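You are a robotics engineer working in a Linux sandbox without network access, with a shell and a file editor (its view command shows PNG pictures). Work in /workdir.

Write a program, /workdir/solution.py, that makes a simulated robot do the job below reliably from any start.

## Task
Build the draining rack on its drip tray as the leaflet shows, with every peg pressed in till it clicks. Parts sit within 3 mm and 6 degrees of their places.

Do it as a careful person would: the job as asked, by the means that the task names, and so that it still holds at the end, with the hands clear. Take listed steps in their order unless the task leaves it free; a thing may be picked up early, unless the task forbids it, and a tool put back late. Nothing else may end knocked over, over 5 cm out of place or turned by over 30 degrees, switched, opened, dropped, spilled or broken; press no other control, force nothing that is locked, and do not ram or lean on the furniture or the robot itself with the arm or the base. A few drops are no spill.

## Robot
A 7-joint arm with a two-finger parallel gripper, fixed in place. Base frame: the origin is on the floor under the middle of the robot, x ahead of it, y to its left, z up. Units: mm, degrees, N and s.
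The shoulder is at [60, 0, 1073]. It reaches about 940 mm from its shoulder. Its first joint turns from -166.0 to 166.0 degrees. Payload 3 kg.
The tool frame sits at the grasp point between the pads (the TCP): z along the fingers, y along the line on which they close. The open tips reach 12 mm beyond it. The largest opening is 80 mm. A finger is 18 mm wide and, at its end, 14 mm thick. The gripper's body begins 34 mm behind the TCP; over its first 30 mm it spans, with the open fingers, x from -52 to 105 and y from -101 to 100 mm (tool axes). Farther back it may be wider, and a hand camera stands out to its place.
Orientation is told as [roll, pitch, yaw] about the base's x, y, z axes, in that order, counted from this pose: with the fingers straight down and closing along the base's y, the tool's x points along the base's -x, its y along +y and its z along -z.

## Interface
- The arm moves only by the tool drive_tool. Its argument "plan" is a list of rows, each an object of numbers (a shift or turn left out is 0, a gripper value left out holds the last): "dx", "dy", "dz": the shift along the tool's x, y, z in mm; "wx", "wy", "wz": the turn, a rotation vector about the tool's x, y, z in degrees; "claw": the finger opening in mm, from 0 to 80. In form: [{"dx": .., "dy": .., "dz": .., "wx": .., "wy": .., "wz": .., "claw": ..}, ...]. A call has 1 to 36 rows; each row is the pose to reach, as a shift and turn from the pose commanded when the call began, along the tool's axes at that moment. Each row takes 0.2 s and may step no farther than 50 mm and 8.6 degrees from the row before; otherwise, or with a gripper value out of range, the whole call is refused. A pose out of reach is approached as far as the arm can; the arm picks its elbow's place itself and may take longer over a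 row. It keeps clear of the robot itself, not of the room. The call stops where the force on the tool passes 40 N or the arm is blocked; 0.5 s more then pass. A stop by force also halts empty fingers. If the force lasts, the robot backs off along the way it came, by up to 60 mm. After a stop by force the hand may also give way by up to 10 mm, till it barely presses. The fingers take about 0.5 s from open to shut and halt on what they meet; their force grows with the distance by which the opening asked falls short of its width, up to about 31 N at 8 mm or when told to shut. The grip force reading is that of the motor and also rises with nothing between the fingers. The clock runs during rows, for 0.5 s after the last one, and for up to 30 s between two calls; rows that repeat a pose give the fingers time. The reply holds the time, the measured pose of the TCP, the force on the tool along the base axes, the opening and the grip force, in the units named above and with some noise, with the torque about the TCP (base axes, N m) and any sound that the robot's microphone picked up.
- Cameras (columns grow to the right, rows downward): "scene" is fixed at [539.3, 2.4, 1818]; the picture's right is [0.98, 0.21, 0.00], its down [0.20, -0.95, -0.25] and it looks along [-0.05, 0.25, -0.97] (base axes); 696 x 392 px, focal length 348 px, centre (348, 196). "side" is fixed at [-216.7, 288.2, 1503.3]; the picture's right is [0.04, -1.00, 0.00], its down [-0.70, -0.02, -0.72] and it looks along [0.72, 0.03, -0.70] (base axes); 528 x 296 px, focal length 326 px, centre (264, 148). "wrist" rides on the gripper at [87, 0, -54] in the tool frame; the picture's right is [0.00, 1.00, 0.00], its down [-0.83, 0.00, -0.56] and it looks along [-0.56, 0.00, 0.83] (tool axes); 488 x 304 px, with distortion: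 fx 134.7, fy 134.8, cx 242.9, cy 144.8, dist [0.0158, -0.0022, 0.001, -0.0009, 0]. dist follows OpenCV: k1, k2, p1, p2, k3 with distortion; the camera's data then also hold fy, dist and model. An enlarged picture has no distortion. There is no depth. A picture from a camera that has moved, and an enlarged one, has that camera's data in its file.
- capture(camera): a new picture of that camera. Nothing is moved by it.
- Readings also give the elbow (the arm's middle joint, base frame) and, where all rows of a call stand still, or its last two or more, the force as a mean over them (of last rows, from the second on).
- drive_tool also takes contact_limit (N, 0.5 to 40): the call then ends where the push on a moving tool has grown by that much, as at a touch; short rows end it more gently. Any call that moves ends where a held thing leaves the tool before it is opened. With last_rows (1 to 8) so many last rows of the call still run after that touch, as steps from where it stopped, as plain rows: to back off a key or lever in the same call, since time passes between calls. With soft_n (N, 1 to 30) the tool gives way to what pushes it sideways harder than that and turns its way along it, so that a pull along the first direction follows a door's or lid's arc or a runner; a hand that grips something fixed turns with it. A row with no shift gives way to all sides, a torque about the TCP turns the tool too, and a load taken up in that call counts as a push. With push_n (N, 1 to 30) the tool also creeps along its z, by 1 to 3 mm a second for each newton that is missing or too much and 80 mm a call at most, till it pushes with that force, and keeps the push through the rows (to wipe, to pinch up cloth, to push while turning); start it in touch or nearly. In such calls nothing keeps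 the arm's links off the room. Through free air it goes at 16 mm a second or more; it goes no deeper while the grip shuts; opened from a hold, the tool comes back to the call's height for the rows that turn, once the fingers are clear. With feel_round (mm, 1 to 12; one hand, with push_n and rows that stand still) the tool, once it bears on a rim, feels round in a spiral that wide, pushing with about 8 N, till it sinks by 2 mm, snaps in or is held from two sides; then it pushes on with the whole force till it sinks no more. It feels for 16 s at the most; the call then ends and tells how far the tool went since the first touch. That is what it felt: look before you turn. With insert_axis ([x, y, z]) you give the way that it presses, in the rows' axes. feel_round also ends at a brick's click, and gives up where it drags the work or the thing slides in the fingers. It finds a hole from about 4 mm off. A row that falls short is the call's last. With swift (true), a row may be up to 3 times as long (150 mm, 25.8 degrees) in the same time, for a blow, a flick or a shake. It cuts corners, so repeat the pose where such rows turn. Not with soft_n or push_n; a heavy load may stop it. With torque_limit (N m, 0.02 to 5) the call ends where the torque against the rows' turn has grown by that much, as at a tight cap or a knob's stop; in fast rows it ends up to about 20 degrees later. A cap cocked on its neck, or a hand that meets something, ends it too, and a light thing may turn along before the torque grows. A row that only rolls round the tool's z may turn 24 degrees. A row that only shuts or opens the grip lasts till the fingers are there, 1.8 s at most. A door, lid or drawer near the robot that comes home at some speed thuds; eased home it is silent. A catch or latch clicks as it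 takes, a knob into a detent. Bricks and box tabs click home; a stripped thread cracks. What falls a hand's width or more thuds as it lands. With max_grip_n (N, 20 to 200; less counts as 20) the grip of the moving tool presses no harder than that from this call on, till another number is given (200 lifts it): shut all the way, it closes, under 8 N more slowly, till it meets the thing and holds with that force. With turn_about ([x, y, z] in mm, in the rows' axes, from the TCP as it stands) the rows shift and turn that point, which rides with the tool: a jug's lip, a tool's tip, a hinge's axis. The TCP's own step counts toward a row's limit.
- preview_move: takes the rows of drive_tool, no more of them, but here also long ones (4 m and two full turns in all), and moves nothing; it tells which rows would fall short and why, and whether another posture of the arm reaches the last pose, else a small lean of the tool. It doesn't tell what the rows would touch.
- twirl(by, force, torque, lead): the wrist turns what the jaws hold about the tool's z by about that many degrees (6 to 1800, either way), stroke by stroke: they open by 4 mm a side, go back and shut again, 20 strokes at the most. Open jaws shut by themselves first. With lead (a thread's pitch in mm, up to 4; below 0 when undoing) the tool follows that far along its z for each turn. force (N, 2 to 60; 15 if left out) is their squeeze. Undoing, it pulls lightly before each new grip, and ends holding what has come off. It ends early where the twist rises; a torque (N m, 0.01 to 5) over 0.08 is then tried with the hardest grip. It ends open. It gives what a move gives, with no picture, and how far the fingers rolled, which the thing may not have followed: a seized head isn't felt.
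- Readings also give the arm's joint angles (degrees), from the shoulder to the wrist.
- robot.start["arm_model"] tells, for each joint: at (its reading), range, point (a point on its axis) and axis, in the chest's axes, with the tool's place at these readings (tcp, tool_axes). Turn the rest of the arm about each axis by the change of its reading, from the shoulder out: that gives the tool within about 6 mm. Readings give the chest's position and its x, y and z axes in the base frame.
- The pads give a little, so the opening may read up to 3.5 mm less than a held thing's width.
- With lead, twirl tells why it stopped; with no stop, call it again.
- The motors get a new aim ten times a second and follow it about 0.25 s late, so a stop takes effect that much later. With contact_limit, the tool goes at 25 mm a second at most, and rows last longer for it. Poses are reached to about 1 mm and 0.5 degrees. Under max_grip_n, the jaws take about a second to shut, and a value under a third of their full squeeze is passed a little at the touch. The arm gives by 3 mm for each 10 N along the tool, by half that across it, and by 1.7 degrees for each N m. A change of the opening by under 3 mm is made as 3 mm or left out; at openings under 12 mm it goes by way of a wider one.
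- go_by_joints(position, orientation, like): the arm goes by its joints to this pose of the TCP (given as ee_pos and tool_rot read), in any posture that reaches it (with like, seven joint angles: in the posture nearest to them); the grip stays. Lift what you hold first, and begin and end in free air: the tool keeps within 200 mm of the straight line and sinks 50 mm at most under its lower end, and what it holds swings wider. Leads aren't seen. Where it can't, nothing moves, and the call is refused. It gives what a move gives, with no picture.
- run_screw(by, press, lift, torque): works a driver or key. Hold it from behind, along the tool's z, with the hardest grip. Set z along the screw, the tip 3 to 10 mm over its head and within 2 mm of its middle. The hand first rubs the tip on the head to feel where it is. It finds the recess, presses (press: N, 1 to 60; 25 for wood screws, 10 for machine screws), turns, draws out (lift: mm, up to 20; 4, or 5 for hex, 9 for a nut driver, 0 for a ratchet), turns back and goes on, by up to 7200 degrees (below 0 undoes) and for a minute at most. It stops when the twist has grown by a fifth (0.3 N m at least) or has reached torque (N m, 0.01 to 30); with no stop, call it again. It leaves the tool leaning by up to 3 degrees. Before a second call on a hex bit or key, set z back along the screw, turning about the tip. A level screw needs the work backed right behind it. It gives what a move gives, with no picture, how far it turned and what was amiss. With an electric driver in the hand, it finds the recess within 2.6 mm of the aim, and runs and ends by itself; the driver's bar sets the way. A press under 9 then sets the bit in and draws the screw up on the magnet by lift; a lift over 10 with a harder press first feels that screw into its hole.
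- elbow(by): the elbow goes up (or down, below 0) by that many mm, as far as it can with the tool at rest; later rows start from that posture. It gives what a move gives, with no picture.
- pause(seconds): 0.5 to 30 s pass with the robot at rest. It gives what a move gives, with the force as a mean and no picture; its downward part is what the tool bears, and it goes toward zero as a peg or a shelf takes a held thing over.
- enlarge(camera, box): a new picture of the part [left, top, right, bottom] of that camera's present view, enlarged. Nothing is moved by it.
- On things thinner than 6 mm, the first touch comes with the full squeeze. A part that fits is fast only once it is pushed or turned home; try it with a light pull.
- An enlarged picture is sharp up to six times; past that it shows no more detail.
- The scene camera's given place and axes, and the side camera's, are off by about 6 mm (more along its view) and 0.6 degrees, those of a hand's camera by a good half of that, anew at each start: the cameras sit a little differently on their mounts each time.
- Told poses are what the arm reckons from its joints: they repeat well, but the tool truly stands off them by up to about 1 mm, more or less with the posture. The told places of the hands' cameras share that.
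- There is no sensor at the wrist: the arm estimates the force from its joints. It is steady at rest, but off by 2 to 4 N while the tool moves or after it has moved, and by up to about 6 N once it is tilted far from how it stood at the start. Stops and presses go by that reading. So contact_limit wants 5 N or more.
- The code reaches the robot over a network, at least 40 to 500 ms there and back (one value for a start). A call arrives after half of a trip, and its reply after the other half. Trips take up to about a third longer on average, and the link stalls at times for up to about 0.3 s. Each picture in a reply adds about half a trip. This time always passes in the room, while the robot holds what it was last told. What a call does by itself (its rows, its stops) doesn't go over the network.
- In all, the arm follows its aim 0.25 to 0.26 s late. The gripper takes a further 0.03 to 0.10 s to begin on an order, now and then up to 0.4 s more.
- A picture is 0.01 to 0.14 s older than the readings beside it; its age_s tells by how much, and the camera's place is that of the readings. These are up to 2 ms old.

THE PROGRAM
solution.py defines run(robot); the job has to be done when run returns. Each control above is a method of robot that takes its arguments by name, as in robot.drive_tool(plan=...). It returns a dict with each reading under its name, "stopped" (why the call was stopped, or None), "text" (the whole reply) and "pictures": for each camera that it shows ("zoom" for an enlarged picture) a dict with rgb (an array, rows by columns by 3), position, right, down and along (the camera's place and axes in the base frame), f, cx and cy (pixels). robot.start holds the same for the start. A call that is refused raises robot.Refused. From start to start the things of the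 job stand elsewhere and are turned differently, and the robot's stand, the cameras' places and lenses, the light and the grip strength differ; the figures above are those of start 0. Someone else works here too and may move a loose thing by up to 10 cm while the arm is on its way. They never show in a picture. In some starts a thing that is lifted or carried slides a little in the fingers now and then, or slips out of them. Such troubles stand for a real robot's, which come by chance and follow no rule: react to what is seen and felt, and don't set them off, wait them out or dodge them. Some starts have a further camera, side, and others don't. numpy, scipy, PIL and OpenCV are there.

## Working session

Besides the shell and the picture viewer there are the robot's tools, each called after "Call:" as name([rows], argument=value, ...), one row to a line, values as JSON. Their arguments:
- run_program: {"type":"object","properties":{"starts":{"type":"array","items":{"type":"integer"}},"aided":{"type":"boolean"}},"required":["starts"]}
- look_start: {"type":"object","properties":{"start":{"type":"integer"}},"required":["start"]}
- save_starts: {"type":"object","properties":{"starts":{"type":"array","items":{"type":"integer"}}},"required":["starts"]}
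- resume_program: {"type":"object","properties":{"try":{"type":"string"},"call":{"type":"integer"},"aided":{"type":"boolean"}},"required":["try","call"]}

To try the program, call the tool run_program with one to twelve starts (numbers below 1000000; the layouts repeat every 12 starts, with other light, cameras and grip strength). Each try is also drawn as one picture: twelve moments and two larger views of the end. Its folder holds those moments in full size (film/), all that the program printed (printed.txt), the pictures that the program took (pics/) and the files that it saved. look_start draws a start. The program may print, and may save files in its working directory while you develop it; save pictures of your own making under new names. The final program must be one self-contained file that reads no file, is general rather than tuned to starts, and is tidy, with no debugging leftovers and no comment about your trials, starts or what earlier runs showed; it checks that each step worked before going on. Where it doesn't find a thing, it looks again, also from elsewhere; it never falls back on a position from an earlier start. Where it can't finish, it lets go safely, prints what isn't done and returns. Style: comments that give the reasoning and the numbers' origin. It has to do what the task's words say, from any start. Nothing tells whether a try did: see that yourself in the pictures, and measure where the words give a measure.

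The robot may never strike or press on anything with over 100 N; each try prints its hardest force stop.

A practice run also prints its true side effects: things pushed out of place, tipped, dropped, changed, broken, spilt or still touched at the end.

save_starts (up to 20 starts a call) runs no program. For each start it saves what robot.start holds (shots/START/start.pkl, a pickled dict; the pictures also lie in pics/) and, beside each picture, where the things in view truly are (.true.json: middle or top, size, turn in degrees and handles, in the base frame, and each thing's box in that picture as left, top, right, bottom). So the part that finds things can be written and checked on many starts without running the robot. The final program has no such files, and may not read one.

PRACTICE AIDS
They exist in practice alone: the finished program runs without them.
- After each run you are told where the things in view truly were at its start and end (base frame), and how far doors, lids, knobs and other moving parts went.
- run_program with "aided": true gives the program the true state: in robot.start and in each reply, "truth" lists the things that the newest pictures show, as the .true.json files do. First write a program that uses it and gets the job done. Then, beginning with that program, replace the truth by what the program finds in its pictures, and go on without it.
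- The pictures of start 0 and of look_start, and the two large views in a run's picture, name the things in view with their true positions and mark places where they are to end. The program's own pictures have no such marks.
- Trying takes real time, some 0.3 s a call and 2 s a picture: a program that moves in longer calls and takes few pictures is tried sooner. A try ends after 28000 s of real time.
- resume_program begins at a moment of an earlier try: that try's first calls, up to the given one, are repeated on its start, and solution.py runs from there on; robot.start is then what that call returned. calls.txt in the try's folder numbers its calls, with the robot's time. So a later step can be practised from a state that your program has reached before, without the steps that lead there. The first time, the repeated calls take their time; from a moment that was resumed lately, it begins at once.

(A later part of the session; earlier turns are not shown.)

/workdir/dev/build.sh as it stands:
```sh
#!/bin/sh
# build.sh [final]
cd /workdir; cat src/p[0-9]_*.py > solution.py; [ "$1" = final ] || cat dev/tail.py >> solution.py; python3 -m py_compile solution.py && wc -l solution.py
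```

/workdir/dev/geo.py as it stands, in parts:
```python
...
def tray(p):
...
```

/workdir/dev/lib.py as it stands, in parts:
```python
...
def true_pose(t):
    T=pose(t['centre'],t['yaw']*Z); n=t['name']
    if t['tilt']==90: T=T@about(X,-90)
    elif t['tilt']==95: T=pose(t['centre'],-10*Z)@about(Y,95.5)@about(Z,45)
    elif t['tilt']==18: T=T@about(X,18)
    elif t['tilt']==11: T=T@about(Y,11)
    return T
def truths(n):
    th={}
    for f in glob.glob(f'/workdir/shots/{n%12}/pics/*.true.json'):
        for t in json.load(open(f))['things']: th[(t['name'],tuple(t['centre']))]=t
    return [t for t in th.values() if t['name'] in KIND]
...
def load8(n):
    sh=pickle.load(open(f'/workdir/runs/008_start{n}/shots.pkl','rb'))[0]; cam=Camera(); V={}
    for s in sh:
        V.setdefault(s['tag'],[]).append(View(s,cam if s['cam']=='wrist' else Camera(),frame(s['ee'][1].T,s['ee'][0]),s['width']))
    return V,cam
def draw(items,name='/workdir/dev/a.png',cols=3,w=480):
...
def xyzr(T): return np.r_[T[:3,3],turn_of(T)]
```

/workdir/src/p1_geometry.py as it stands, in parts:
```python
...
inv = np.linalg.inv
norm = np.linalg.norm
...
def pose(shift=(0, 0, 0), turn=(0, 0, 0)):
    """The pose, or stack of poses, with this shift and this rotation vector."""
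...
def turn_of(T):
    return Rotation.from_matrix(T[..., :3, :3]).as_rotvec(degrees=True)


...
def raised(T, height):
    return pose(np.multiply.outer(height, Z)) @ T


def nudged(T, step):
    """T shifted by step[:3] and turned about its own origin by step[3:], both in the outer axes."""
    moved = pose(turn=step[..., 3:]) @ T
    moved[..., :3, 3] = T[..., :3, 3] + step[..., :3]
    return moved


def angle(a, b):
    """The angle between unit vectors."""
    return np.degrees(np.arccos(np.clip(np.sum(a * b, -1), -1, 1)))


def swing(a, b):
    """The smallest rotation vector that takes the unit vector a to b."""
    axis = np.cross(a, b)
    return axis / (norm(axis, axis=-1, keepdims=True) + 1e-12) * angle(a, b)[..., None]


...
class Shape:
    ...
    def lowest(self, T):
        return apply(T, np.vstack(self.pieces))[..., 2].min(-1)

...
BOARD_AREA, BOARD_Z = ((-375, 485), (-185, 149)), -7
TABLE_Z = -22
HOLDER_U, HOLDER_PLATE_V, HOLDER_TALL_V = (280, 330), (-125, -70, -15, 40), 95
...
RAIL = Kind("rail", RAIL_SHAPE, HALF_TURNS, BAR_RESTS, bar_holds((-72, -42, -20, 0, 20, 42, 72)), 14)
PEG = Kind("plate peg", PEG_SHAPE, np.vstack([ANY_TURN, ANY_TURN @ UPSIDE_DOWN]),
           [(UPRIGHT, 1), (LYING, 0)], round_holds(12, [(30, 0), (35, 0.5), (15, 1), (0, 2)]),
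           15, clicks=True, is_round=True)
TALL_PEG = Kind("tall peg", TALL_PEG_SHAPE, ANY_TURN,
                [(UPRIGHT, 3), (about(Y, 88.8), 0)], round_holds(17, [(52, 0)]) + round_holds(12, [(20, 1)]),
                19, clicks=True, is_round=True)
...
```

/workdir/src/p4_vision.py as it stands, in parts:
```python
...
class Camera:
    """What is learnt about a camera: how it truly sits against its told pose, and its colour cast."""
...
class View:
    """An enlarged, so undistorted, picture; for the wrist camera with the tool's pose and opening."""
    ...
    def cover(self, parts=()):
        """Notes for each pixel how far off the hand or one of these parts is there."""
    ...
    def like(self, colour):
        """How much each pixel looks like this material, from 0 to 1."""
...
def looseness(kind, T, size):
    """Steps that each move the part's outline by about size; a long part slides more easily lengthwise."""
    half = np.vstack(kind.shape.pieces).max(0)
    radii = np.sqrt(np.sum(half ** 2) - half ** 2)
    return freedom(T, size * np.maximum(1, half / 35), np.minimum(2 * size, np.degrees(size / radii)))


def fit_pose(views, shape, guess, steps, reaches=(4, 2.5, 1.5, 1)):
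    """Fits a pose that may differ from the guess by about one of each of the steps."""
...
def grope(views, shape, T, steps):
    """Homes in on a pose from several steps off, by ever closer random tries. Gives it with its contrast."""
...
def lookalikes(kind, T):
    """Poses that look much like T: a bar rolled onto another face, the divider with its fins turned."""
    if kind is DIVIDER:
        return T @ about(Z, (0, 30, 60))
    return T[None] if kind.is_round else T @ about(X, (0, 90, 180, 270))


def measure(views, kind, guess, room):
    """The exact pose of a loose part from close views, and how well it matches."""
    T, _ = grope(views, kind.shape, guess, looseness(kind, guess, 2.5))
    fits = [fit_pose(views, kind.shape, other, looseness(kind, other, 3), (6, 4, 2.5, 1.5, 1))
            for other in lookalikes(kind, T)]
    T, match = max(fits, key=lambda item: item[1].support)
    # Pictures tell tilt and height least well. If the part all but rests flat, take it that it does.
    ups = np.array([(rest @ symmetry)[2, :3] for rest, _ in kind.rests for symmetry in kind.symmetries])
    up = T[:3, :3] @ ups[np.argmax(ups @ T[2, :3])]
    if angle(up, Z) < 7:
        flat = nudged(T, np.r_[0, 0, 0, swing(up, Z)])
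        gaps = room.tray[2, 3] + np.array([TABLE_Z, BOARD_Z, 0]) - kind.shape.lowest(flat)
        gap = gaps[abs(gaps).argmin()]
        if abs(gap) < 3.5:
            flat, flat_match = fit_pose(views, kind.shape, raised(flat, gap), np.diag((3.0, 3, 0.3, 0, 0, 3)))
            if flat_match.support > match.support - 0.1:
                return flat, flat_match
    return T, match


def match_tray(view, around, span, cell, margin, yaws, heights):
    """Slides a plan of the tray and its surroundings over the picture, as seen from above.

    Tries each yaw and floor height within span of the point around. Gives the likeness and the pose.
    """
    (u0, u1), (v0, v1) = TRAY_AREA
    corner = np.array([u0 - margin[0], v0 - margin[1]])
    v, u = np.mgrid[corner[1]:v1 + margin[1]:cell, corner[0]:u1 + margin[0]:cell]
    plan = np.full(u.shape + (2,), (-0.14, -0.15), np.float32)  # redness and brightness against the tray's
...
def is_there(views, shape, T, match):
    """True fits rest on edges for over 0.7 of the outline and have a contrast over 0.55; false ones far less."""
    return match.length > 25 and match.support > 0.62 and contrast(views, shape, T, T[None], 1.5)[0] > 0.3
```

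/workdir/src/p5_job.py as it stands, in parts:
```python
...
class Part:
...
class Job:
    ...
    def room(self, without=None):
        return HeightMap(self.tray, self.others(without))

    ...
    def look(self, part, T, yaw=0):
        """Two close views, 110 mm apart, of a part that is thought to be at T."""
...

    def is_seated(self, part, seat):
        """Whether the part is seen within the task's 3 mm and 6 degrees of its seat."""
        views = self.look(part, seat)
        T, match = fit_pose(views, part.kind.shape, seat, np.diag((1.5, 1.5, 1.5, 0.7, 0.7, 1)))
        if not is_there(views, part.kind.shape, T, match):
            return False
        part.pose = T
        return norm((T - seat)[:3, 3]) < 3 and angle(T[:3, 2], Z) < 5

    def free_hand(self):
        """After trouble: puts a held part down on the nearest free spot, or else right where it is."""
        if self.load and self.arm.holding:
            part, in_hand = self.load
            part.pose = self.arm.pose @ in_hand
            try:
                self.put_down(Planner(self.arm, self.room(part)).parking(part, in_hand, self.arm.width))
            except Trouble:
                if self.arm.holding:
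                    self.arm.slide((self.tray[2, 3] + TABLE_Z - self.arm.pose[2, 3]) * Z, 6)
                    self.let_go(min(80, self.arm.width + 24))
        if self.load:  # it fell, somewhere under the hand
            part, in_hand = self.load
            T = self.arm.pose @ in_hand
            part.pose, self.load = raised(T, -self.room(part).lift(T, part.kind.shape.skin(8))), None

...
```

View /workdir/runs/011_start10/v018_rail.jpg

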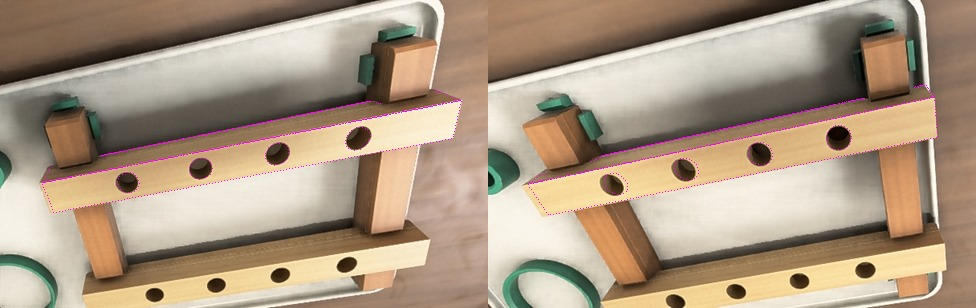

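```bash
cd /workdir; cat dev/lib.py dev/t_find.py dev/mont.py; ls runs/011_start10 | head -20; nproc
```

```text
# loads the sections as one module for offline tests
import types,glob,sys,pickle,json,time
import numpy as np
S=types.ModuleType('sol'); sys.modules['sol']=S
exec(compile(''.join(open(f).read() for f in sorted(glob.glob('/workdir/src/p[0-9]_*.py'))),'sol','exec'),S.__dict__)
globals().update({k:v for k,v in S.__dict__.items() if not k.startswith('__')})
np.set_printoptions(precision=2,suppress=True,linewidth=170)
ORG={0:(534.7,336.1),1:(463.7,477.1),2:(534.7,477.1),3:(534.7,477.1),4:(569.7,371.1),9:(569.7,371.1),5:(428.7,371.1),6:(534.7,407.1),7:(463.7,407.1),8:(569.7,442.1),10:(499.7,301.1),11:(499.7,301.1)}
def true_tray(n): return pose((*ORG[n%12],752),-45*Z)
KIND={'short bearer':BEARER,'peg rail':RAIL,'plate peg':PEG,'tall glass peg':TALL_PEG,'cutlery pot':POT,'cutlery divider':DIVIDER}
def true_pose(t):
    T=pose(t['centre'],t['yaw']*Z); n=t['name']
    if t['tilt']==90: T=T@about(X,-90)
    elif t['tilt']==95: T=pose(t['centre'],-10*Z)@about(Y,95.5)@about(Z,45)
    elif t['tilt']==18: T=T@about(X,18)
    elif t['tilt']==11: T=T@about(Y,11)
    return T
def truths(n):
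    th={}
    for f in glob.glob(f'/workdir/shots/{n%12}/pics/*.true.json'):
        for t in json.load(open(f))['things']: th[(t['name'],tuple(t['centre']))]=t
    return [t for t in th.values() if t['name'] in KIND]
class FakeRobot:
    def __init__(s,n): s.start=pickle.load(open(f'/workdir/shots/{n}/start.pkl','rb'))
def load8(n):
    sh=pickle.load(open(f'/workdir/runs/008_start{n}/shots.pkl','rb'))[0]; cam=Camera(); V={}
    for s in sh:
        V.setdefault(s['tag'],[]).append(View(s,cam if s['cam']=='wrist' else Camera(),frame(s['ee'][1].T,s['ee'][0]),s['width']))
    return V,cam
def draw(items,name='/workdir/dev/a.png',cols=3,w=480):
    ims=[]
    for view,things,*txt in items:
        k=w/view.size[0]; im=cv2.resize(view.rgb.astype(np.uint8),(w,int(w*.625)),interpolation=cv2.INTER_CUBIC); ky=int(w*.625)/view.size[1]
        for shape,T in things:
            Tc=inv(view.pose)@T; p,_,_=outline(view,shape,Tc)
            for q in view.project(apply(Tc,p)): cv2.circle(im,(int((q[0]+.5)*k),int((q[1]+.5)*ky)),0,(255,0,255),1)
        if txt: cv2.putText(im,str(txt[0]),(4,14),0,.45,(255,0,0),1)
        ims.append(im)
    while len(ims)%cols: ims.append(np.zeros_like(ims[0]))
    cv2.imwrite(name,np.vstack([np.hstack(ims[i:i+cols]) for i in range(0,len(ims),cols)])[...,::-1])
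def xyzr(T): return np.r_[T[:3,3],turn_of(T)]
from lib import *
cal=pickle.load(open('cal.pkl','rb')); items=[]
NAME={v.name:k for k,v in KIND.items()}
for n in map(int,sys.argv[1:]):
    V,cam=load8(n); tray,cam.mount,cam.white=cal[n]; tr=truths(n)
    parts=[types.SimpleNamespace(kind=PEG,pose=tray@pose((u,v,33))) for v in HOLDER_PLATE_V for u in HOLDER_U]+[types.SimpleNamespace(kind=TALL_PEG,pose=tray@pose((u,95,58))) for u in HOLDER_U]
    out=[]; t0=time.time()
    for kind in (RAIL,RAIL,BEARER,BEARER,POT,DIVIDER):
        views=V['survey']; room=HeightMap(tray,parts)
        for v in views: v.cover(parts)
        C=candidates(views,kind,room)
        if not C: out.append(kind.name+' NONE'); continue
        mine=[t for t in tr if KIND[t['name']] is kind]; dist=lambda T: min(norm(t['centre']-T[:3,3]) for t in mine)
        t=min(mine,key=lambda t:norm(t['centre']-C[0][0][:3,3]))
        close=V[NAME[kind.name]]
        close=min([close[:2],close[-2:]],key=lambda vv:norm((vv[0].tool+vv[1].tool)[:2,3]/2-t['centre'][:2]))
        for v in close: v.cover(parts)
        T,m=measure(close,kind,C[0][0],room); e=norm(T[:3,3]-t['centre']); tilt=angle(T[:3,2],Z); c=contrast(close,kind.shape,T,T[None],1.5)[0]
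        bad=e>2.8 or abs(tilt-t['tilt'])>3
        out.append('%s %.2f/%.2f e%.0f>%.1f t%.0f s%.2f c%.2f%s'%(kind.name[:3],C[0][1],max([s for T_,s in C if dist(T_)>25]+[0]),dist(C[0][0]),e,tilt,m.support,c,' BAD' if bad else ''))
        if m.support<.7 or bad: items.append((close[0],[(kind.shape,T)],n))
        parts.append(types.SimpleNamespace(kind=kind,pose=T))
    print(n,'%.0fs'%(time.time()-t0),' | '.join(out),flush=True)
if items: draw(items[:8],f'/workdir/dev/f{sys.argv[1]}.png',cols=4,w=360)
import cv2,numpy as np,sys
# usage: mont.py out cols width files...
out,cols,w=sys.argv[1],int(sys.argv[2]),int(sys.argv[3])
ims=[]
for f in sys.argv[4:]:
    im=cv2.imread(f); h=int(round(im.shape[0]*w/im.shape[1]))
    im=cv2.resize(im,(w,h),interpolation=cv2.INTER_AREA if w<im.shape[1] else cv2.INTER_CUBIC)
    cv2.putText(im,f.split('/')[-1][:-4],(4,14),0,0.45,(0,0,255),1)
    ims.append(im)
H=max(i.shape[0] for i in ims)
ims=[cv2.copyMakeBorder(i,0,H-i.shape[0],0,0,cv2.BORDER_CONSTANT) for i in ims]
while len(ims)%cols: ims.append(np.zeros_like(ims[0]))
cv2.imwrite(out,np.vstack([np.hstack(ims[r:r+cols]) for r in range(0,len(ims),cols)]))
calls.txt
dump.pkl
film
film.png
log.txt
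pics
printed.txt
solution.py
v001_pot.jpg
v002_divider.jpg
v003_rail.jpg
v004_rail.jpg
v005_bearer.jpg
v006_bearer.jpg
v007_bearer.jpg
v008_hold.jpg
v009_bearer.jpg
v010_bearer.jpg
v011_hold.jpg
v012_bearer.jpg
2
```

```bash
cd /workdir/dev; (python3 t_find.py 0 > f0.txt 2>&1 &) ; python3 t_find.py 5; sleep 5; cat f0.txt; python3 mont.py a.png 1 1200 f0.png f5.png
```

```text
5 16s rai 0.82/0.26 e2>1.1 t0 s0.94 c0.85 | rai 0.78/0.73 e6>6.1 t56 s0.69 c0.68 BAD | bea 0.78/0.00 e4>1.0 t0 s0.86 c0.81 | bea 0.68/0.52 e1>1.0 t0 s0.93 c0.79 | pot 0.63/0.28 e4>1.5 t0 s0.86 c0.64 | div 0.65/0.42 e4>2.1 t95 s0.89 c0.82
0 16s rai 0.81/0.18 e2>0.4 t0 s0.91 c0.88 | rai 0.73/0.61 e2>1.1 t90 s0.93 c0.69 | bea 0.66/0.43 e4>1.0 t0 s0.91 c0.79 | bea 0.65/0.31 e3>27.0 t180 s0.69 c0.74 BAD | pot 0.59/0.42 e5>1.3 t0 s0.87 c0.80 | div 0.66/0.30 e1>0.7 t0 s0.84 c0.86
```

View /workdir/dev/a.png

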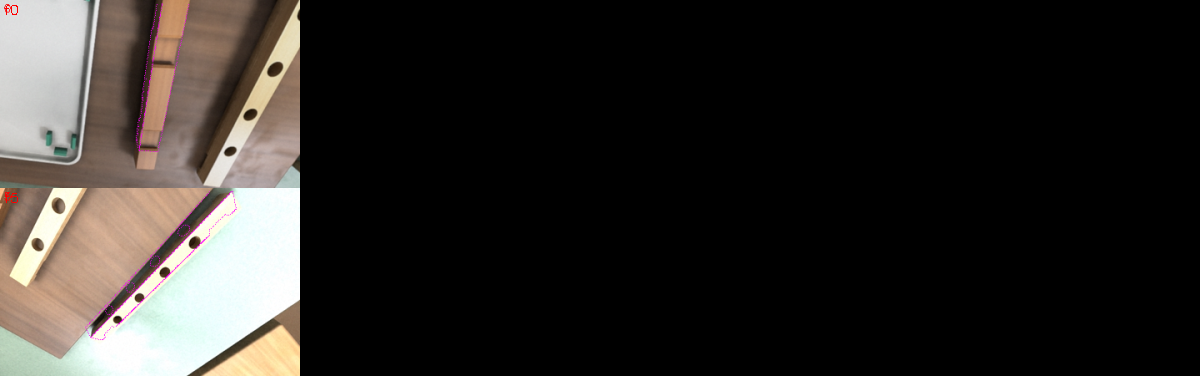

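```bash
cd /workdir; python3 - <<'E'
import re
p='src/p4_vision.py'; s=open(p).read()
a=s.index('def measure('); b=s.index('def match_tray(')
s=s[:a]+'''def laid_flat(kind, T, room):
    """The nearest pose in which the part rests flat on the table, the board or the tray's floor."""
    ups = np.array([(rest @ symmetry)[2, :3] for rest, _ in kind.rests for symmetry in kind.symmetries])
    up = T[:3, :3] @ ups[np.argmax(ups @ T[2, :3])]
    flat = nudged(T, np.r_[0, 0, 0, swing(up, Z)])
    gaps = room.tray[2, 3] + np.array([TABLE_Z, BOARD_Z, 0]) - kind.shape.lowest(flat)
    return raised(flat, gaps[abs(gaps).argmin()])


def measure(views, kind, guess, room):
    """The exact pose of a loose part from close views, and how well it matches."""
    groped, _ = grope(views, kind.shape, guess, looseness(kind, guess, 2.5))
    starts = [T for base in (groped, laid_flat(kind, guess, room)) for T in lookalikes(kind, base)]
    if norm((starts[-1] - guess)[:3, 3]) > 3:
        starts.append(guess)
    fits = [fit_pose(views, kind.shape, T, looseness(kind, T, 3), (6, 4, 2.5, 1.5, 1)) for T in starts]
    T, match = max(fits, key=lambda item: item[1].support)
    # Pictures tell tilt and height least well. If the part all but rests flat, take it that it does.
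    flat = laid_flat(kind, T, room)
    if norm(turn_of(flat @ inv(T))) < 7 and abs(flat - T)[2, 3] < 3.5:
        flat, flat_match = fit_pose(views, kind.shape, flat, np.diag((3.0, 3, 0.3, 0, 0, 3)))
        if flat_match.support > match.support - 0.1:
            return flat, flat_match
    return T, match


'''+s[b:]
open(p,'w').write(s)
p='src/p5_job.py'; s=open(p).read()
a=s.index('    def is_seated('); b=s.index('    def free_hand(')
s=s[:a]+'''    def is_seated(self, part, seat):
        """Whether the part is seen within the task's 3 mm and 6 degrees of its seat."""
        views, shape = self.look(part, seat), part.kind.shape
        # Pictures tell height least well: it counts as seated unless a freer fit is clearly better.
        T, match = fit_pose(views, shape, seat, np.diag((1.5, 1.5, 0.1, 0.4, 0.4, 1)))
        high, high_match = fit_pose(views, shape, raised(seat, 3), np.diag((1.5, 1.5, 3, 2, 2, 1)))
        if high_match.support > match.support + 0.08:
            T, match = high, high_match
        if not is_there(views, shape, T, match):
            return False
        part.pose = T
        return norm((T - seat)[:3, 3]) < 3 and angle(T[:3, 2], Z) < 5

'''+s[b:]
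open(p,'w').write(s)
E
cd dev; (python3 t_find.py 0 7 11 > f0.txt 2>&1 &) ; python3 t_find.py 5 2 4; sleep 5; cat f0.txt; ./build.sh
```

```text
5 18s rai 0.82/0.26 e2>1.1 t0 s0.94 c0.85 | rai 0.78/0.73 e6>9.0 t102 s0.73 c0.62 BAD | bea 0.78/0.00 e4>1.0 t0 s0.87 c0.81 | bea 0.68/0.52 e1>1.0 t0 s0.93 c0.79 | pot 0.63/0.28 e4>1.5 t0 s0.86 c0.64 | div 0.65/0.42 e4>2.1 t95 s0.89 c0.82
2 18s rai 0.79/0.66 e5>2.0 t0 s0.96 c0.88 | rai 0.73/0.71 e3>1.9 t0 s0.94 c0.80 | bea 0.75/0.27 e5>1.9 t0 s0.86 c0.77 | bea 0.72/0.29 e4>1.6 t0 s0.88 c0.81 | pot 0.62/0.29 e5>1.3 t0 s0.86 c0.63 | div 0.70/0.28 e3>2.0 t1 s0.96 c0.84
4 16s rai 0.81/0.29 e4>1.3 t0 s0.93 c0.89 | rai 0.80/0.00 e2>1.0 t0 s0.88 c0.88 | bea 0.71/0.00 e3>0.3 t0 s0.84 c0.79 | bea 0.62/0.43 e1>1.2 t0 s0.83 c0.72 | pot 0.64/0.25 e6>1.8 t0 s0.82 c0.63 | div 0.58/0.23 e1>1.4 t0 s0.76 c0.83
0 18s rai 0.81/0.18 e2>0.4 t0 s0.91 c0.88 | rai 0.73/0.61 e2>1.1 t90 s0.93 c0.69 | bea 0.66/0.43 e4>1.0 t0 s0.91 c0.79 | bea 0.65/0.31 e3>1.0 t0 s0.86 c0.73 | pot 0.59/0.42 e5>1.3 t0 s0.87 c0.80 | div 0.66/0.30 e1>0.7 t0 s0.84 c0.86
7 14s rai 0.79/0.17 e3>0.6 t0 s0.95 c0.87 | rai 0.74/0.17 e3>1.3 t17 s0.99 c0.81 | bea 0.73/0.63 e2>0.9 t0 s0.75 c0.76 | bea 0.55/0.55 e320>318.5 t3 s0.00 c0.00 BAD | pot 0.63/0.32 e6>1.6 t0 s0.86 c0.67 | div 0.43/0.35 e6>1.2 t0 s0.85 c0.86
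11 17s rai 0.82/0.31 e1>0.6 t0 s0.95 c0.88 | rai 0.78/0.68 e1>0.3 t11 s0.91 c0.80 | bea 0.72/0.70 e3>0.7 t0 s0.91 c0.80 | bea 0.69/0.51 e4>0.4 t0 s0.90 c0.78 | pot 0.40/0.40 e35>24.6 t68 s0.53 c0.28 BAD | div 0.62/0.28 e1>0.7 t0 s0.91 c0.86
1510 solution.py
```

```bash
cd /workdir/dev; cat > t3.py <<'E'
from lib import *
cal=pickle.load(open('cal.pkl','rb')); n=5
V,cam=load8(n); tray,cam.mount,cam.white=cal[n]; tr=[t for t in truths(n) if t['name']=='peg rail']
for t in tr: print(t['centre'],t['yaw'],t['tilt'], (inv(tray)@true_pose(t))[:3,3])
t=min(tr,key=lambda t:t['centre'][2]); close=V['peg rail']
close=min([close[:2],close[-2:]],key=lambda vv:norm((vv[0].tool+vv[1].tool)[:2,3]/2-t['centre'][:2]))
for v in close: v.cover([])
T0=true_pose(t); T,m=fit_pose(close,RAIL.shape,T0,looseness(RAIL,T0,1),(2,1.5,1)); print(xyzr(T),m.support)
T2,m=fit_pose(close,RAIL.shape,T0,looseness(RAIL,T0,3),(6,4,2.5,1.5,1)); print(xyzr(T2),m.support)
draw([(v,[(RAIL.shape,X_)]) for X_ in (T,T2) for v in close],cols=2,w=600)
E
python3 t3.py
```

```text
[197.0, 520.0, 758.0] 46.0 0 [-269.77  -58.32    6.09]
[122.0, 624.0, 743.0] -136.0 0 [-396.37  -38.05   -8.91]
[ 122.77  623.74  743.06   -0.27    0.28 -136.18] 0.9267380833625793
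[ 122.77  623.73  743.07   -0.29    0.28 -136.18] 0.9280123710632324
```

View /workdir/dev/a.png

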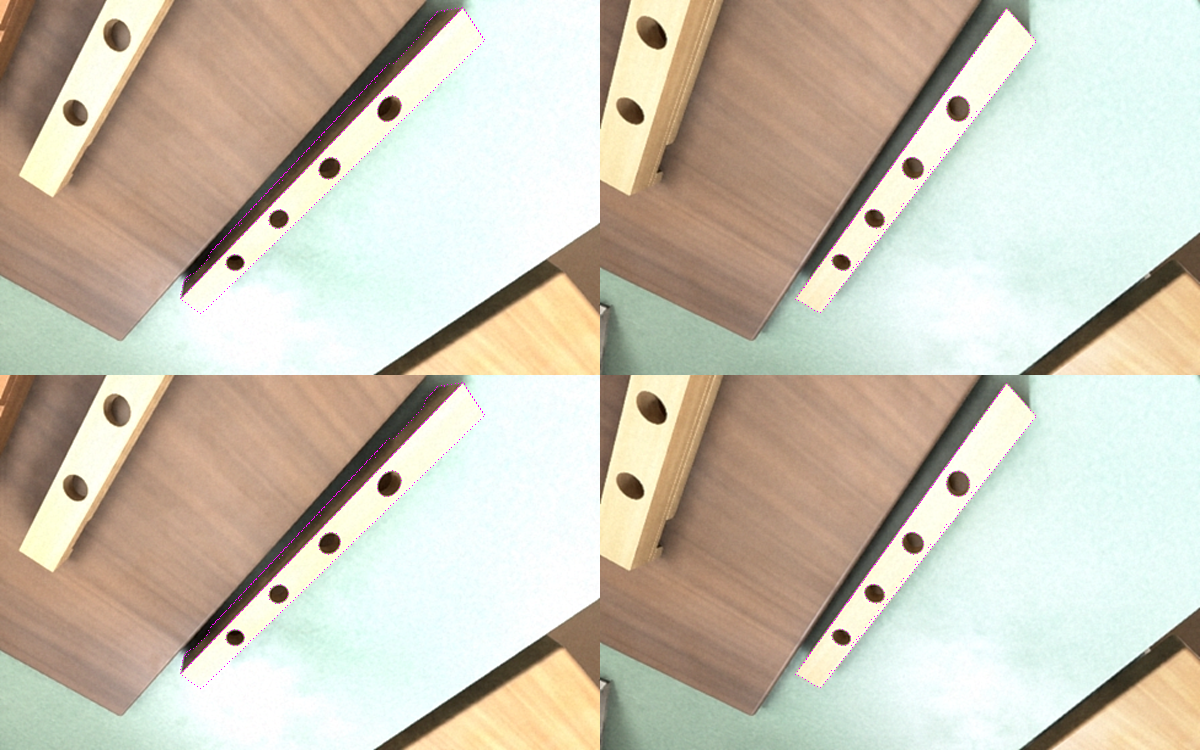

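```bash
cd /workdir; python3 - <<'E'
p='src/p4_vision.py'; s=open(p).read()
a=s.index('    groped, _ = grope(views, kind.shape, guess'); b=s.index('    fits = [fit_pose(views, kind.shape, T, looseness(kind, T, 3)')
s=s[:a]+'''    starts = list(lookalikes(kind, grope(views, kind.shape, guess, looseness(kind, guess, 2.5))[0]))
    for T in lookalikes(kind, guess):
        flat = laid_flat(kind, T, room)
        starts.append(grope(views, kind.shape, flat, looseness(kind, flat, 2.5) * (1, 1, 0, 0, 0, 1))[0])
'''+s[b:]
open(p,'w').write(s)
E
cd dev; (python3 t_find.py 0 7 11 > f0.txt 2>&1 &) ; python3 t_find.py 5 2 4; sleep 5; cat f0.txt; ./build.sh
```

```text
5 19s rai 0.82/0.26 e2>1.1 t0 s0.94 c0.85 | rai 0.78/0.73 e6>0.8 t0 s0.93 c0.67 | bea 0.78/0.00 e4>1.0 t0 s0.87 c0.81 | bea 0.68/0.52 e1>1.0 t0 s0.93 c0.79 | pot 0.63/0.28 e4>1.5 t0 s0.86 c0.64 | div 0.65/0.42 e4>2.1 t95 s0.89 c0.82
2 19s rai 0.79/0.66 e5>2.0 t0 s0.96 c0.88 | rai 0.73/0.71 e3>1.9 t0 s0.94 c0.80 | bea 0.75/0.27 e5>1.9 t0 s0.86 c0.77 | bea 0.72/0.29 e4>1.6 t0 s0.88 c0.81 | pot 0.62/0.29 e5>0.9 t0 s0.86 c0.64 | div 0.70/0.28 e3>2.0 t1 s0.96 c0.84
4 19s rai 0.81/0.29 e4>1.3 t0 s0.93 c0.89 | rai 0.80/0.00 e2>1.0 t0 s0.88 c0.88 | bea 0.71/0.00 e3>0.3 t0 s0.84 c0.79 | bea 0.62/0.43 e1>1.2 t0 s0.83 c0.72 | pot 0.64/0.25 e6>1.7 t0 s0.82 c0.63 | div 0.58/0.23 e1>1.4 t0 s0.76 c0.83
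0 20s rai 0.81/0.18 e2>0.4 t0 s0.91 c0.88 | rai 0.73/0.61 e2>1.1 t90 s0.93 c0.69 | bea 0.66/0.43 e4>1.0 t0 s0.91 c0.79 | bea 0.65/0.31 e3>1.0 t0 s0.86 c0.73 | pot 0.59/0.42 e5>1.3 t0 s0.87 c0.80 | div 0.66/0.30 e1>0.7 t0 s0.84 c0.86
7 16s rai 0.79/0.17 e3>0.6 t0 s0.95 c0.87 | rai 0.74/0.17 e3>1.3 t17 s0.99 c0.81 | bea 0.73/0.63 e2>0.9 t0 s0.75 c0.76 | bea 0.55/0.55 e320>318.5 t3 s0.00 c0.00 BAD | pot 0.63/0.32 e6>1.6 t0 s0.87 c0.67 | div 0.43/0.35 e6>1.2 t0 s0.85 c0.86
11 18s rai 0.82/0.31 e1>0.6 t0 s0.95 c0.88 | rai 0.78/0.68 e1>0.3 t11 s0.91 c0.80 | bea 0.72/0.70 e3>0.7 t0 s0.91 c0.80 | bea 0.69/0.51 e4>0.4 t0 s0.90 c0.78 | pot 0.40/0.40 e35>24.6 t68 s0.53 c0.28 BAD | div 0.62/0.28 e1>0.7 t0 s0.91 c0.86
1510 solution.py
```

Call:
run_program(starts=[1200,1205,1207,1202], aided=true)

```text
start 1200: the program ran to its end; ended at 264 s after 210 calls; force stops 0; side effects: none; picture: runs/012_start1200/film.png
truly, at the start (base frame, mm): short bearer middle [463.0, 209.0, 758.0], turned -41.0 degrees; short bearer middle [412.0, 467.0, 758.0], turned -129.0 degrees; peg rail middle [332.0, 516.0, 758.0], turned 45.0 degrees; peg rail middle [227.0, 596.0, 740.0], turned 45.0 degrees; cutlery pot middle [573.0, 44.0, 790.0], turned 45.0 degrees; cutlery divider middle [855.0, -1.0, 799.0], turned -140.0 degrees; plate peg middle [643.0, 49.0, 785.0], turned -45.0 degrees; plate peg middle [682.0, 88.0, 785.0], turned -45.0 degrees; plate peg middle [721.0, 127.0, 785.0], turned -45.0 degrees; plate peg middle [760.0, 166.0, 785.0], turned -45.0 degrees; plate peg middle [679.0, 14.0, 785.0], turned -45.0 degrees; plate peg middle [718.0, 53.0, 785.0], turned -45.0 degrees; plate peg middle [757.0, 92.0, 785.0], turned -45.0 degrees; plate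 peg middle [796.0, 131.0, 785.0], turned -45.0 degrees; tall glass peg middle [799.0, 205.0, 810.0], turned -45.0 degrees; tall glass peg middle [834.0, 170.0, 810.0], turned -45.0 degrees
truly, at the end (base frame, mm): short bearer middle [599.0, 271.0, 765.0], turned 45.0 degrees; short bearer middle [469.0, 402.0, 765.0], turned -135.0 degrees; peg rail middle [563.0, 366.0, 777.0], turned -45.0 degrees; peg rail middle [256.0, 545.0, 857.0], turned -51.0 degrees; cutlery pot middle [573.0, 44.0, 790.0], turned 45.0 degrees; cutlery divider middle [855.0, -1.0, 799.0], turned -140.0 degrees; plate peg middle [643.0, 49.0, 785.0], turned -45.0 degrees; plate peg middle [682.0, 88.0, 785.0], turned -45.0 degrees; plate peg middle [721.0, 127.0, 785.0], turned -45.0 degrees; plate peg middle [760.0, 166.0, 785.0], turned -45.0 degrees; plate peg middle [679.0, 14.0, 785.0], turned -45.0 degrees; plate peg middle [718.0, 53.0, 785.0], turned -45.0 degrees; plate peg middle [757.0, 92.0, 785.0], turned -45.0 degrees; plate peg middle [796.0, 131.0, 785.0], turned -45.0 degrees; tall glass peg middle [799.0, 205.0, 810.0], turned -45.0 degrees; tall glass peg middle [834.0, 170.0, 810.0], turned -45.0 degrees
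rail: the arm did not get there
rail: the arm did not get there
rail: the arm did not get there
rail: the arm did not get there
rail: the arm did not get there
rail: the arm did not get there
Stopped: a rail could not be fitted

start 1205: the program ran to its end; ended at 7 s after 6 calls; force stops 0; side effects: none; picture: runs/012_start1205/film.png
truly, at the start (base frame, mm): short bearer middle [342.0, 250.0, 758.0], turned 143.0 degrees; short bearer middle [251.0, 499.0, 758.0], turned 45.0 degrees; peg rail middle [197.0, 520.0, 758.0], turned 46.0 degrees; peg rail middle [122.0, 624.0, 743.0], turned -136.0 degrees; cutlery pot middle [827.0, 90.0, 790.0], turned -90.0 degrees; cutlery divider middle [801.0, -51.0, 749.0], turned -147.0 degrees; plate peg middle [537.0, 85.0, 785.0], turned -45.0 degrees; plate peg middle [576.0, 124.0, 785.0], turned -45.0 degrees; plate peg middle [615.0, 163.0, 785.0], turned -45.0 degrees; plate peg middle [654.0, 202.0, 785.0], turned -45.0 degrees; plate peg middle [573.0, 49.0, 785.0], turned -45.0 degrees; plate peg middle [612.0, 88.0, 785.0], turned -45.0 degrees; plate peg middle [651.0, 127.0, 785.0], turned -45.0 degrees; plate peg middle [689.0, 166.0, 785.0], turned -45.0 degrees; tall glass peg middle [693.0, 240.0, 810.0], turned -45.0 degrees; tall glass peg middle [728.0, 205.0, 810.0], turned -45.0 degrees
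truly, at the end (base frame, mm): short bearer middle [342.0, 250.0, 758.0], turned 143.0 degrees; short bearer middle [251.0, 499.0, 758.0], turned 45.0 degrees; peg rail middle [197.0, 520.0, 758.0], turned 46.0 degrees; peg rail middle [122.0, 624.0, 743.0], turned -136.0 degrees; cutlery pot middle [827.0, 90.0, 790.0], turned -90.0 degrees; cutlery divider middle [801.0, -51.0, 749.0], turned -147.0 degrees; plate peg middle [537.0, 85.0, 785.0], turned -45.0 degrees; plate peg middle [576.0, 124.0, 785.0], turned -45.0 degrees; plate peg middle [615.0, 163.0, 785.0], turned -45.0 degrees; plate peg middle [654.0, 202.0, 785.0], turned -45.0 degrees; plate peg middle [573.0, 49.0, 785.0], turned -45.0 degrees; plate peg middle [612.0, 88.0, 785.0], turned -45.0 degrees; plate peg middle [651.0, 127.0, 785.0], turned -45.0 degrees; plate peg middle [689.0, 166.0, 785.0], turned -45.0 degrees; tall glass peg middle [693.0, 240.0, 810.0], turned -45.0 degrees; tall glass peg middle [728.0, 205.0, 810.0], turned -45.0 degrees
Stopped: there is no place to look from

start 1207: the program ran to its end; ended at 865 s after 690 calls; force stops 0; side effects: none; picture: runs/012_start1207/film.png
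truly, at the start (base frame, mm): short bearer middle [351.0, 293.0, 758.0], turned 140.0 degrees; short bearer middle [244.0, 518.0, 758.0], turned -129.0 degrees; peg rail middle [234.0, 581.0, 758.0], turned 45.0 degrees; peg rail middle [169.0, 673.0, 752.0], turned -145.0 degrees; cutlery pot middle [827.0, 116.0, 790.0], turned -165.0 degrees; cutlery divider middle [666.0, 13.0, 799.0], turned 83.0 degrees; plate peg middle [573.0, 120.0, 785.0], turned -45.0 degrees; plate peg middle [612.0, 159.0, 785.0], turned -45.0 degrees; plate peg middle [651.0, 198.0, 785.0], turned -45.0 degrees; plate peg middle [689.0, 237.0, 785.0], turned -45.0 degrees; plate peg middle [608.0, 85.0, 785.0], turned -45.0 degrees; plate peg middle [647.0, 124.0, 785.0], turned -45.0 degrees; plate peg middle [686.0, 163.0, 785.0], turned -45.0 degrees; plate peg middle [725.0, 202.0, 785.0], turned -45.0 degrees; tall glass peg middle [728.0, 276.0, 810.0], turned -45.0 degrees; tall glass peg middle [764.0, 240.0, 810.0], turned -45.0 degrees
truly, at the end (base frame, mm): short bearer middle [399.0, 472.0, 765.0], turned -135.0 degrees; short bearer middle [529.0, 341.0, 765.0], turned -135.0 degrees; peg rail middle [494.0, 437.0, 777.0], turned 135.0 degrees; peg rail middle [435.0, 377.0, 777.0], turned -45.0 degrees; cutlery pot middle [617.0, 315.0, 797.0], turned -156.0 degrees; cutlery divider middle [616.0, 315.0, 810.0], turned -134.0 degrees; plate peg middle [449.0, 481.0, 815.0], turned -12.0 degrees; plate peg middle [509.0, 422.0, 815.0], turned -15.0 degrees; plate peg middle [390.0, 421.0, 815.0], turned -17.0 degrees; plate peg middle [450.0, 362.0, 815.0], turned 10.0 degrees; plate peg middle [479.0, 451.0, 815.0], turned -7.0 degrees; plate peg middle [538.0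, 392.0, 815.0], turned -41.0 degrees; plate peg middle [420.0, 391.0, 816.0], turned 4.0 degrees; plate peg middle [479.0, 332.0, 816.0], turned -90.0 degrees; tall glass peg middle [728.0, 276.0, 810.0], turned -45.0 degrees; tall glass peg middle [764.0, 240.0, 810.0], turned -45.0 degrees
divider: it is not seen in its place
divider: it is not seen in its place
divider: it is not seen in its place
divider: it is not seen in its place
divider: it is not seen in its place
divider: it is not seen in its place
Stopped: a divider could not be fitted

start 1202: the program ran to its end; ended at 145 s after 93 calls; force stops 0; side effects: none; picture: runs/012_start1202/film.png
truly, at the start (base frame, mm): short bearer middle [396.0, 566.0, 758.0], turned 45.0 degrees; short bearer middle [357.0, 605.0, 758.0], turned 45.0 degrees; peg rail middle [332.0, 658.0, 758.0], turned 45.0 degrees; peg rail middle [233.0, 692.0, 758.0], turned -113.0 degrees; cutlery pot middle [938.0, 231.0, 790.0], turned 151.0 degrees; cutlery divider middle [797.0, 64.0, 799.0], turned -60.0 degrees; plate peg middle [643.0, 191.0, 785.0], turned -45.0 degrees; plate peg middle [682.0, 230.0, 785.0], turned -45.0 degrees; plate peg middle [721.0, 269.0, 785.0], turned -45.0 degrees; plate peg middle [760.0, 308.0, 785.0], turned -45.0 degrees; plate peg middle [679.0, 156.0, 785.0], turned -45.0 degrees; plate peg middle [718.0, 194.0, 785.0], turned -45.0 degrees; plate peg middle [757.0, 233.0, 785.0], turned -45.0 degrees; plate peg middle [796.0, 272.0, 785.0], turned -45.0 degrees; tall glass peg middle [799.0, 346.0, 810.0], turned -45.0 degrees; tall glass peg middle [834.0, 311.0, 810.0], turned -45.0 degrees
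truly, at the end (base frame, mm): short bearer middle [396.0, 566.0, 758.0], turned 45.0 degrees; short bearer middle [357.0, 605.0, 758.0], turned 45.0 degrees; peg rail middle [332.0, 658.0, 758.0], turned 45.0 degrees; peg rail middle [233.0, 692.0, 758.0], turned -113.0 degrees; cutlery pot middle [938.0, 231.0, 790.0], turned 151.0 degrees; cutlery divider middle [797.0, 64.0, 799.0], turned -60.0 degrees; plate peg middle [643.0, 191.0, 785.0], turned -45.0 degrees; plate peg middle [682.0, 230.0, 785.0], turned -45.0 degrees; plate peg middle [721.0, 269.0, 785.0], turned -45.0 degrees; plate peg middle [760.0, 308.0, 785.0], turned -45.0 degrees; plate peg middle [679.0, 156.0, 785.0], turned -45.0 degrees; plate peg middle [718.0, 194.0, 785.0], turned -45.0 degrees; plate peg middle [757.0, 233.0, 785.0], turned -45.0 degrees; plate peg middle [796.0, 272.0, 785.0], turned -45.0 degrees; tall glass peg middle [799.0, 346.0, 810.0], turned -45.0 degrees; tall glass peg middle [834.0, 311.0, 810.0], turned -45.0 degrees
Stopped: not found: rail, rail
```

```bash
cd /workdir/runs; for r in 012_start1200; do echo == $r; cut -c1-230 $r/log.txt | sed -n '1,4p;30,70p'; done; for r in 012_start1205 012_start1202; do echo == $r; cut -c1-230 $r/log.txt; done; echo; grep -n "divider" 012_start1207/log.txt | cut -c1-200 | head -12
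```

```text
== 012_start1200
  1     0 match 0.70 [529.2 328.5 750. ] [  0.   0. -45.]
  4     3 match 0.87 [536.3 334.2 750. ] [  0.   0. -45.]
 21    24 calib [533.2 334.9 751.3] -45.07 s0.96 [ 1.2 -0.2 -3.5] [ 0.5  0.  -0.2] [213. 209. 196.]
 35    38 cands pot [('0.63', [232, -179, 37]), ('0.19', [-189, -290, 5])]
152   189   see rail True [-0.2 42.4 25. ] up[0.0, 0.0, 1.0] s0.99 n2172 c0.81 ERR[ 0.1 -0.9 -0.7] tilt 0/0 v015_rail
157   194   see rail True [-401.5  -33.   -12.2] up[0.0, 1.0, 0.0] s0.90 n1200 c0.64 ERR[-0.7 -0.1 -0.9] tilt 90/90 v016_rail
158   194 PLAN rail lean 0>0 grip [ 0. 18.  0.] open 50 VIA [-345.  -50.    3.] up[0.0, 1.0, 0.0]
170   209   hold d [-0.2  0.1 -0.6] [0.  0.3 0.4] ['0.96', '0.98'] n 468 w 25.4 ERR[-1.1 -0.5 -0.5] tilt 90/90 v017_hold
174   211        ['contact_limit'] z 772.1 F [-1.9, -0.6, 0.6] w 25.4 ['TOUCH']
181   220   see rail True [-344.6  -48.9    3.2] up[0.0, 1.0, 0.0] s0.97 n1175 c0.82 ERR[-0.8 -0.7 -0.5] tilt 90/90 v018_rail
182   220 PLAN rail lean 30>60 grip [ 0. 10.  0.] open 50 VIA [-345.  -50.  105.] up[-1.0, 0.0, 0.0]
195   242   hold d [-0.4  0.1  0.6] [-0.1 -0.4  0.2] ['0.97', '0.86'] n 360 w 25.7 ERR[-1.2 -0.9  0.1] tilt 90/90 v019_hold
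199   245        ['contact_limit'] z 857.1 F [-0.4, 2.5, 0.0] w 25.7 ['TOUCH']
201   248        [] z 868.3 F [-3.7, 1.0, 0.1] w 49.5 ['out of reach, approached as far as the arm can: row 4 (row 4: the arm is stretched; short by 10.0 mm and 0.0 d']
202   249        [] z 966.8 F [-2.7, 2.2, 0.2] w 49.5 ['out of reach, approached as far as the arm can: row 3 (row 3: the arm is stretched; short by 20.0 mm and 0.0 d']
202   250 TROUBLE ('the arm did not get there',) [-343.3  -23.6  215.5] up[-0.86, -0.0, -0.51] [53.1, 73.9, 34.5, 24.6, -3.3, 139.1, -145.0] ['0.86']
203   250        [] z 988.2 F [-2.7, 0.9, -0.8] w 49.5 ['out of reach, approached as far as the arm can: row 1 (row 1: the arm is stretched; short by 11.0 mm and 0.0 d']
203   251 TROUBLE ('the arm did not get there',) [-343.   -25.9  236.9] up[-0.86, -0.0, -0.51] [51.6, 69.3, 33.1, 30.5, -0.5, 137.9, -144.4] ['0.86']
204   251        [] z 1007.2 F [-3.0, 1.3, 0.2] w 49.5 ['out of reach, approached as far as the arm can: row 1 (row 1: the arm is stretched; short by 20.0 mm and 0.0 d']
204   252 TROUBLE ('the arm did not get there',) [-342.2  -27.5  255.9] up[-0.86, -0.0, -0.51] [52.1, 69.1, 33.5, 27.9, 0.0, 140.3, -143.4] ['0.86']
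205   252        [] z 1017.2 F [-3.4, 1.3, 1.4] w 49.5 ['out of reach, approached as far as the arm can: row 1 (row 1: the arm is stretched; short by 19.0 mm and 0.0 d']
205   253 TROUBLE ('the arm did not get there',) [-342.   -29.2  265.9] up[-0.86, 0.0, -0.51] [52.6, 69.0, 33.3, 26.4, 0.4, 141.7, -142.6] ['0.86']
206   253        [] z 1029.1 F [-2.6, 2.7, 0.1] w 49.5 ['out of reach, approached as far as the arm can: row 1 (row 1: the arm is stretched; short by 13.0 mm and 0.0 d']
206   254 TROUBLE ('the arm did not get there',) [-340.7  -30.9  277.8] up[-0.86, 0.0, -0.51] [53.5, 69.7, 33.4, 22.8, 0.8, 144.1, -141.8] ['0.86']
207   254        [] z 1040.5 F [-3.1, 1.5, 0.9] w 49.5 ['out of reach, approached as far as the arm can: row 1 (row 1: the arm is stretched; short by 25.0 mm and 0.0 d']
207   255 TROUBLE ('the arm did not get there',) [-340.1  -32.5  289.2] up[-0.86, 0.01, -0.51] [52.8, 68.3, 33.8, 24.2, 1.6, 144.2, -140.8] ['0.86']
207   255 TROUBLE ('a rail could not be fitted',) [-340.1  -32.5  289.2] up[-0.86, 0.01, -0.51] [52.8, 68.3, 33.8, 24.2, 1.6, 144.2, -140.8] ['0.86']
210   264 END real 142 s, cpu 46 s
== 012_start1205
  1     0 match 0.79 [451.5 387.1 750. ] [  0.   0. -45.]
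  4     4 match 0.88 [424.7 371.5 750. ] [  0.   0. -45.]
  5     4 TROUBLE ('there is no place to look from',) [ 58.9  -8.9 299.4] up[-0.0, 0.0, -1.0] [9.2, -5.0, 29.2, 127.1, 3.0, 57.2, -2.6] []
  6     7 END real 5 s, cpu 2 s
== 012_start1202
  1     0 match 0.75 [533.1 466.  750. ] [  0.   0. -45.]
  4     4 match 0.85 [531.6 475.9 750. ] [  0.   0. -45.]
 21    27 calib [535.2 477.2 752.1] -44.95 s0.95 [-3.5 -0.7 -1. ] [-0.6  0.   0.1] [216. 222. 220.]
 35    43 cands pot [('0.63', [461, 112, 34]), ('0.22', [723, -52, 17]), ('0.13', [645, 214, 29]), ('0.10', [711, 82, 30])]
 36    43        [] z 1048.8 F [-0.6, 0.9, -0.6] w 80.0 ['out of reach, approached as far as the arm can: row 2 (row 2: the arm is stretched; short by 18.0 mm and 2.0 d']
 40    49   see pot True [459.7 110.   37.6] up[-0.0, -0.0, 1.0] s0.90 n685 c0.66 ERR[ 0.2 -0.8 -0.3] tilt 0/0 v001_pot
 40    49 cands divider [('0.70', [478, -106, 48]), ('0.48', [468, -109, 52]), ('0.34', [511, -93, 11]), ('0.31', [517, -106, 2])]
 45    56   see divider True [ 478.6 -106.2   46.9] up[0.0, -0.0, 1.0] s0.78 n367 c0.81 ERR[ 1.8 -0.1 -0.1] tilt 0/0 v002_divider
 45    56 cands rail [('0.60', [-600, -8, -15]), ('0.37', [-596, -117, 87])]
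 51    71   see rail False [-598.1   -5.4  -14.9] up[-0.0, -0.17, -0.99] s0.62 n1465 c0.61 ERR[-124.9  203.9  -20.8] tilt 170/0 v003_rail
 56    77   see rail False [-590.7 -122.3   83.9] up[-0.99, 0.14, -0.08] s0.39 n616 c0.29 ERR[-202.2  115.9   78. ] tilt 94/0 v004_rail
 56    77 cands rail [('0.60', [-600, -8, -15]), ('0.37', [-596, -117, 87])]
 61    88   see rail False [-597.8   -4.9  -15.3] up[-0.01, -0.19, -0.98] s0.62 n1465 c0.60 ERR[-124.3  204.   -21.3] tilt 169/0 v005_rail
 66    94   see rail False [-597.5 -117.8   53.2] up[-0.98, 0.14, -0.11] s0.37 n514 c0.31 ERR[-203.9  124.    47.2] tilt 96/0 v006_rail
 66    94 cands bearer [('0.74', [-215, -35, 6]), ('0.71', [-160, -35, 6]), ('0.71', [-215, -34, 4]), ('0.70', [-160, -34, 5])]
 72   107   see bearer True [-215.1  -34.5    5.7] up[0.0, -0.0, 1.0] s0.82 n1118 c0.75 ERR[ 1.6 -0.3 -0.2] tilt 0/0 v007_bearer
 72   107 cands bearer [('0.71', [-160, -35, 6]), ('0.70', [-160, -35, 5]), ('0.70', [-160, -34, 5]), ('0.70', [-160, -35, 5])]
 76   115   see bearer True [-160.3  -34.2    5.1] up[-0.0, 0.0, 1.0] s0.88 n1033 c0.78 ERR[ 1.6  0.2 -0.8] tilt 0/0 v008_bearer
 91   131 cands rail [('0.20', [558, -237, 97])]
 91   131 cands rail [('0.20', [558, -237, 97])]
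 91   131 TROUBLE ('not found: rail, rail',) [ 499.2 -102.6  337.1] up[-0.0, 0.01, -1.0] [6.0, 45.3, -4.4, 48.1, 3.4, 86.9, -41.2] ['0.88']
 93   144 END real 91 s, cpu 43 s

6: 42    52 cands divider [('0.67', [421, -136, 49]), ('0.50', [428, -136, 42]), ('0.46', [410, -137, 57]), ('0.31', [456, -136, 14])]
7: 47    58   see divider True [ 420.8 -136.8   47.2] up[0.0, 0.0, 1.0] s0.82 n359 c0.86 ERR[ 0.3 -1.2 -0.9] tilt 0/0 v002_divider
112:506   641   see divider True [ 420.7 -136.6   47.1] up[0.0, 0.0, 1.0] s0.82 n361 c0.86 ERR[ 0.4 -1.  -1. ] tilt 0/0 v046_divider
113:507   641 PLAN divider lean 0>0 grip [-0. -0. 47.] open 38 FINAL [173.   44.1  58. ] up[0.0, 0.0, 1.0]
116:531   672   see divider False [173.3  43.5  58. ] up[0.0, 0.0, 1.0] s0.74 n129 c0.24 ERR[ 0.3 -0.9 -1. ] tilt 0/0 v048_divider
118:535   676   see divider True [173.7  39.6  64.9] up[0.07, -0.03, 1.0] s0.68 n199 c0.32 ERR[-2.2 -4.   5.9] tilt 5/0 v049_divider
119:536   676 PLAN divider lean 5>0 grip [-0. -0. 47.] open 38 FINAL [173.   44.1  58. ] up[0.0, 0.0, 1.0]
122:562   711   see divider False [173.1  43.   58. ] up[0.0, 0.0, 1.0] s0.86 n128 c0.26 ERR[ 0.8 -1.2 -1. ] tilt 0/0 v051_divider
124:567   715   see divider True [174.8  40.5  59.4] up[0.04, -0.05, 1.0] s0.80 n190 c0.39 ERR[ 0.2 -4.1  0.3] tilt 4/0 v052_divider
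125:568   715 PLAN divider lean 3>0 grip [-0. -0. 47.] open 38 FINAL [173.   44.1  58. ] up[0.0, 0.0, 1.0]
128:593   749   see divider False [172.8  43.2  58. ] up[0.0, 0.0, 1.0] s0.88 n129 c0.25 ERR[ 0.7 -0.8 -1. ] tilt 0/0 v054_divider
130:598   753   see divider True [173.2  39.1  65.9] up[0.09, -0.02, 1.0] s0.65 n197 c0.35 ERR[-1.9 -4.1  6.8] tilt 5/0 v055_divider
```

```bash
cd /workdir/dev; cat >> lib.py <<'E'
def load_run(path):
    D=pickle.load(open(f'/workdir/runs/{path}/dump.pkl','rb')); cam=Camera(); cam.mount,cam.white=D['mount'],D['white']
    return {c:View(p,cam,T,w) for c,p,T,w in D['views']},D
def pegs(tray): return [Part(PEG,tray@pose((u,v,33))) for v in HOLDER_PLATE_V for u in HOLDER_U]+[Part(TALL_PEG,tray@pose((u,95,58))) for u in HOLDER_U]
def show(ims,cols=3,w=480,name='/workdir/dev/a.png'):
    out=[]
    for im in ims:
        if im.ndim==2: im=np.repeat(im[...,None]*255,3,2)
        out.append(cv2.resize(im.astype(np.uint8),(w,int(w*.625)),interpolation=cv2.INTER_AREA))
    while len(out)%cols: out.append(np.zeros_like(out[0]))
    cv2.imwrite(name,np.vstack([np.hstack(out[i:i+cols]) for i in range(0,len(out),cols)])[...,::-1])
E
cat > t3.py <<'E'
from lib import *
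V,D=load_run('012_start1202'); ks=[k for k in V if 21<k<=35]; print(ks)
ims=[]
for k in ks: ims+=[V[k].rgb,V[k].like('pale wood')]
show(ims,4,340)
E
python3 t3.py
```

```text
[24, 26, 28, 30, 32, 35]
```

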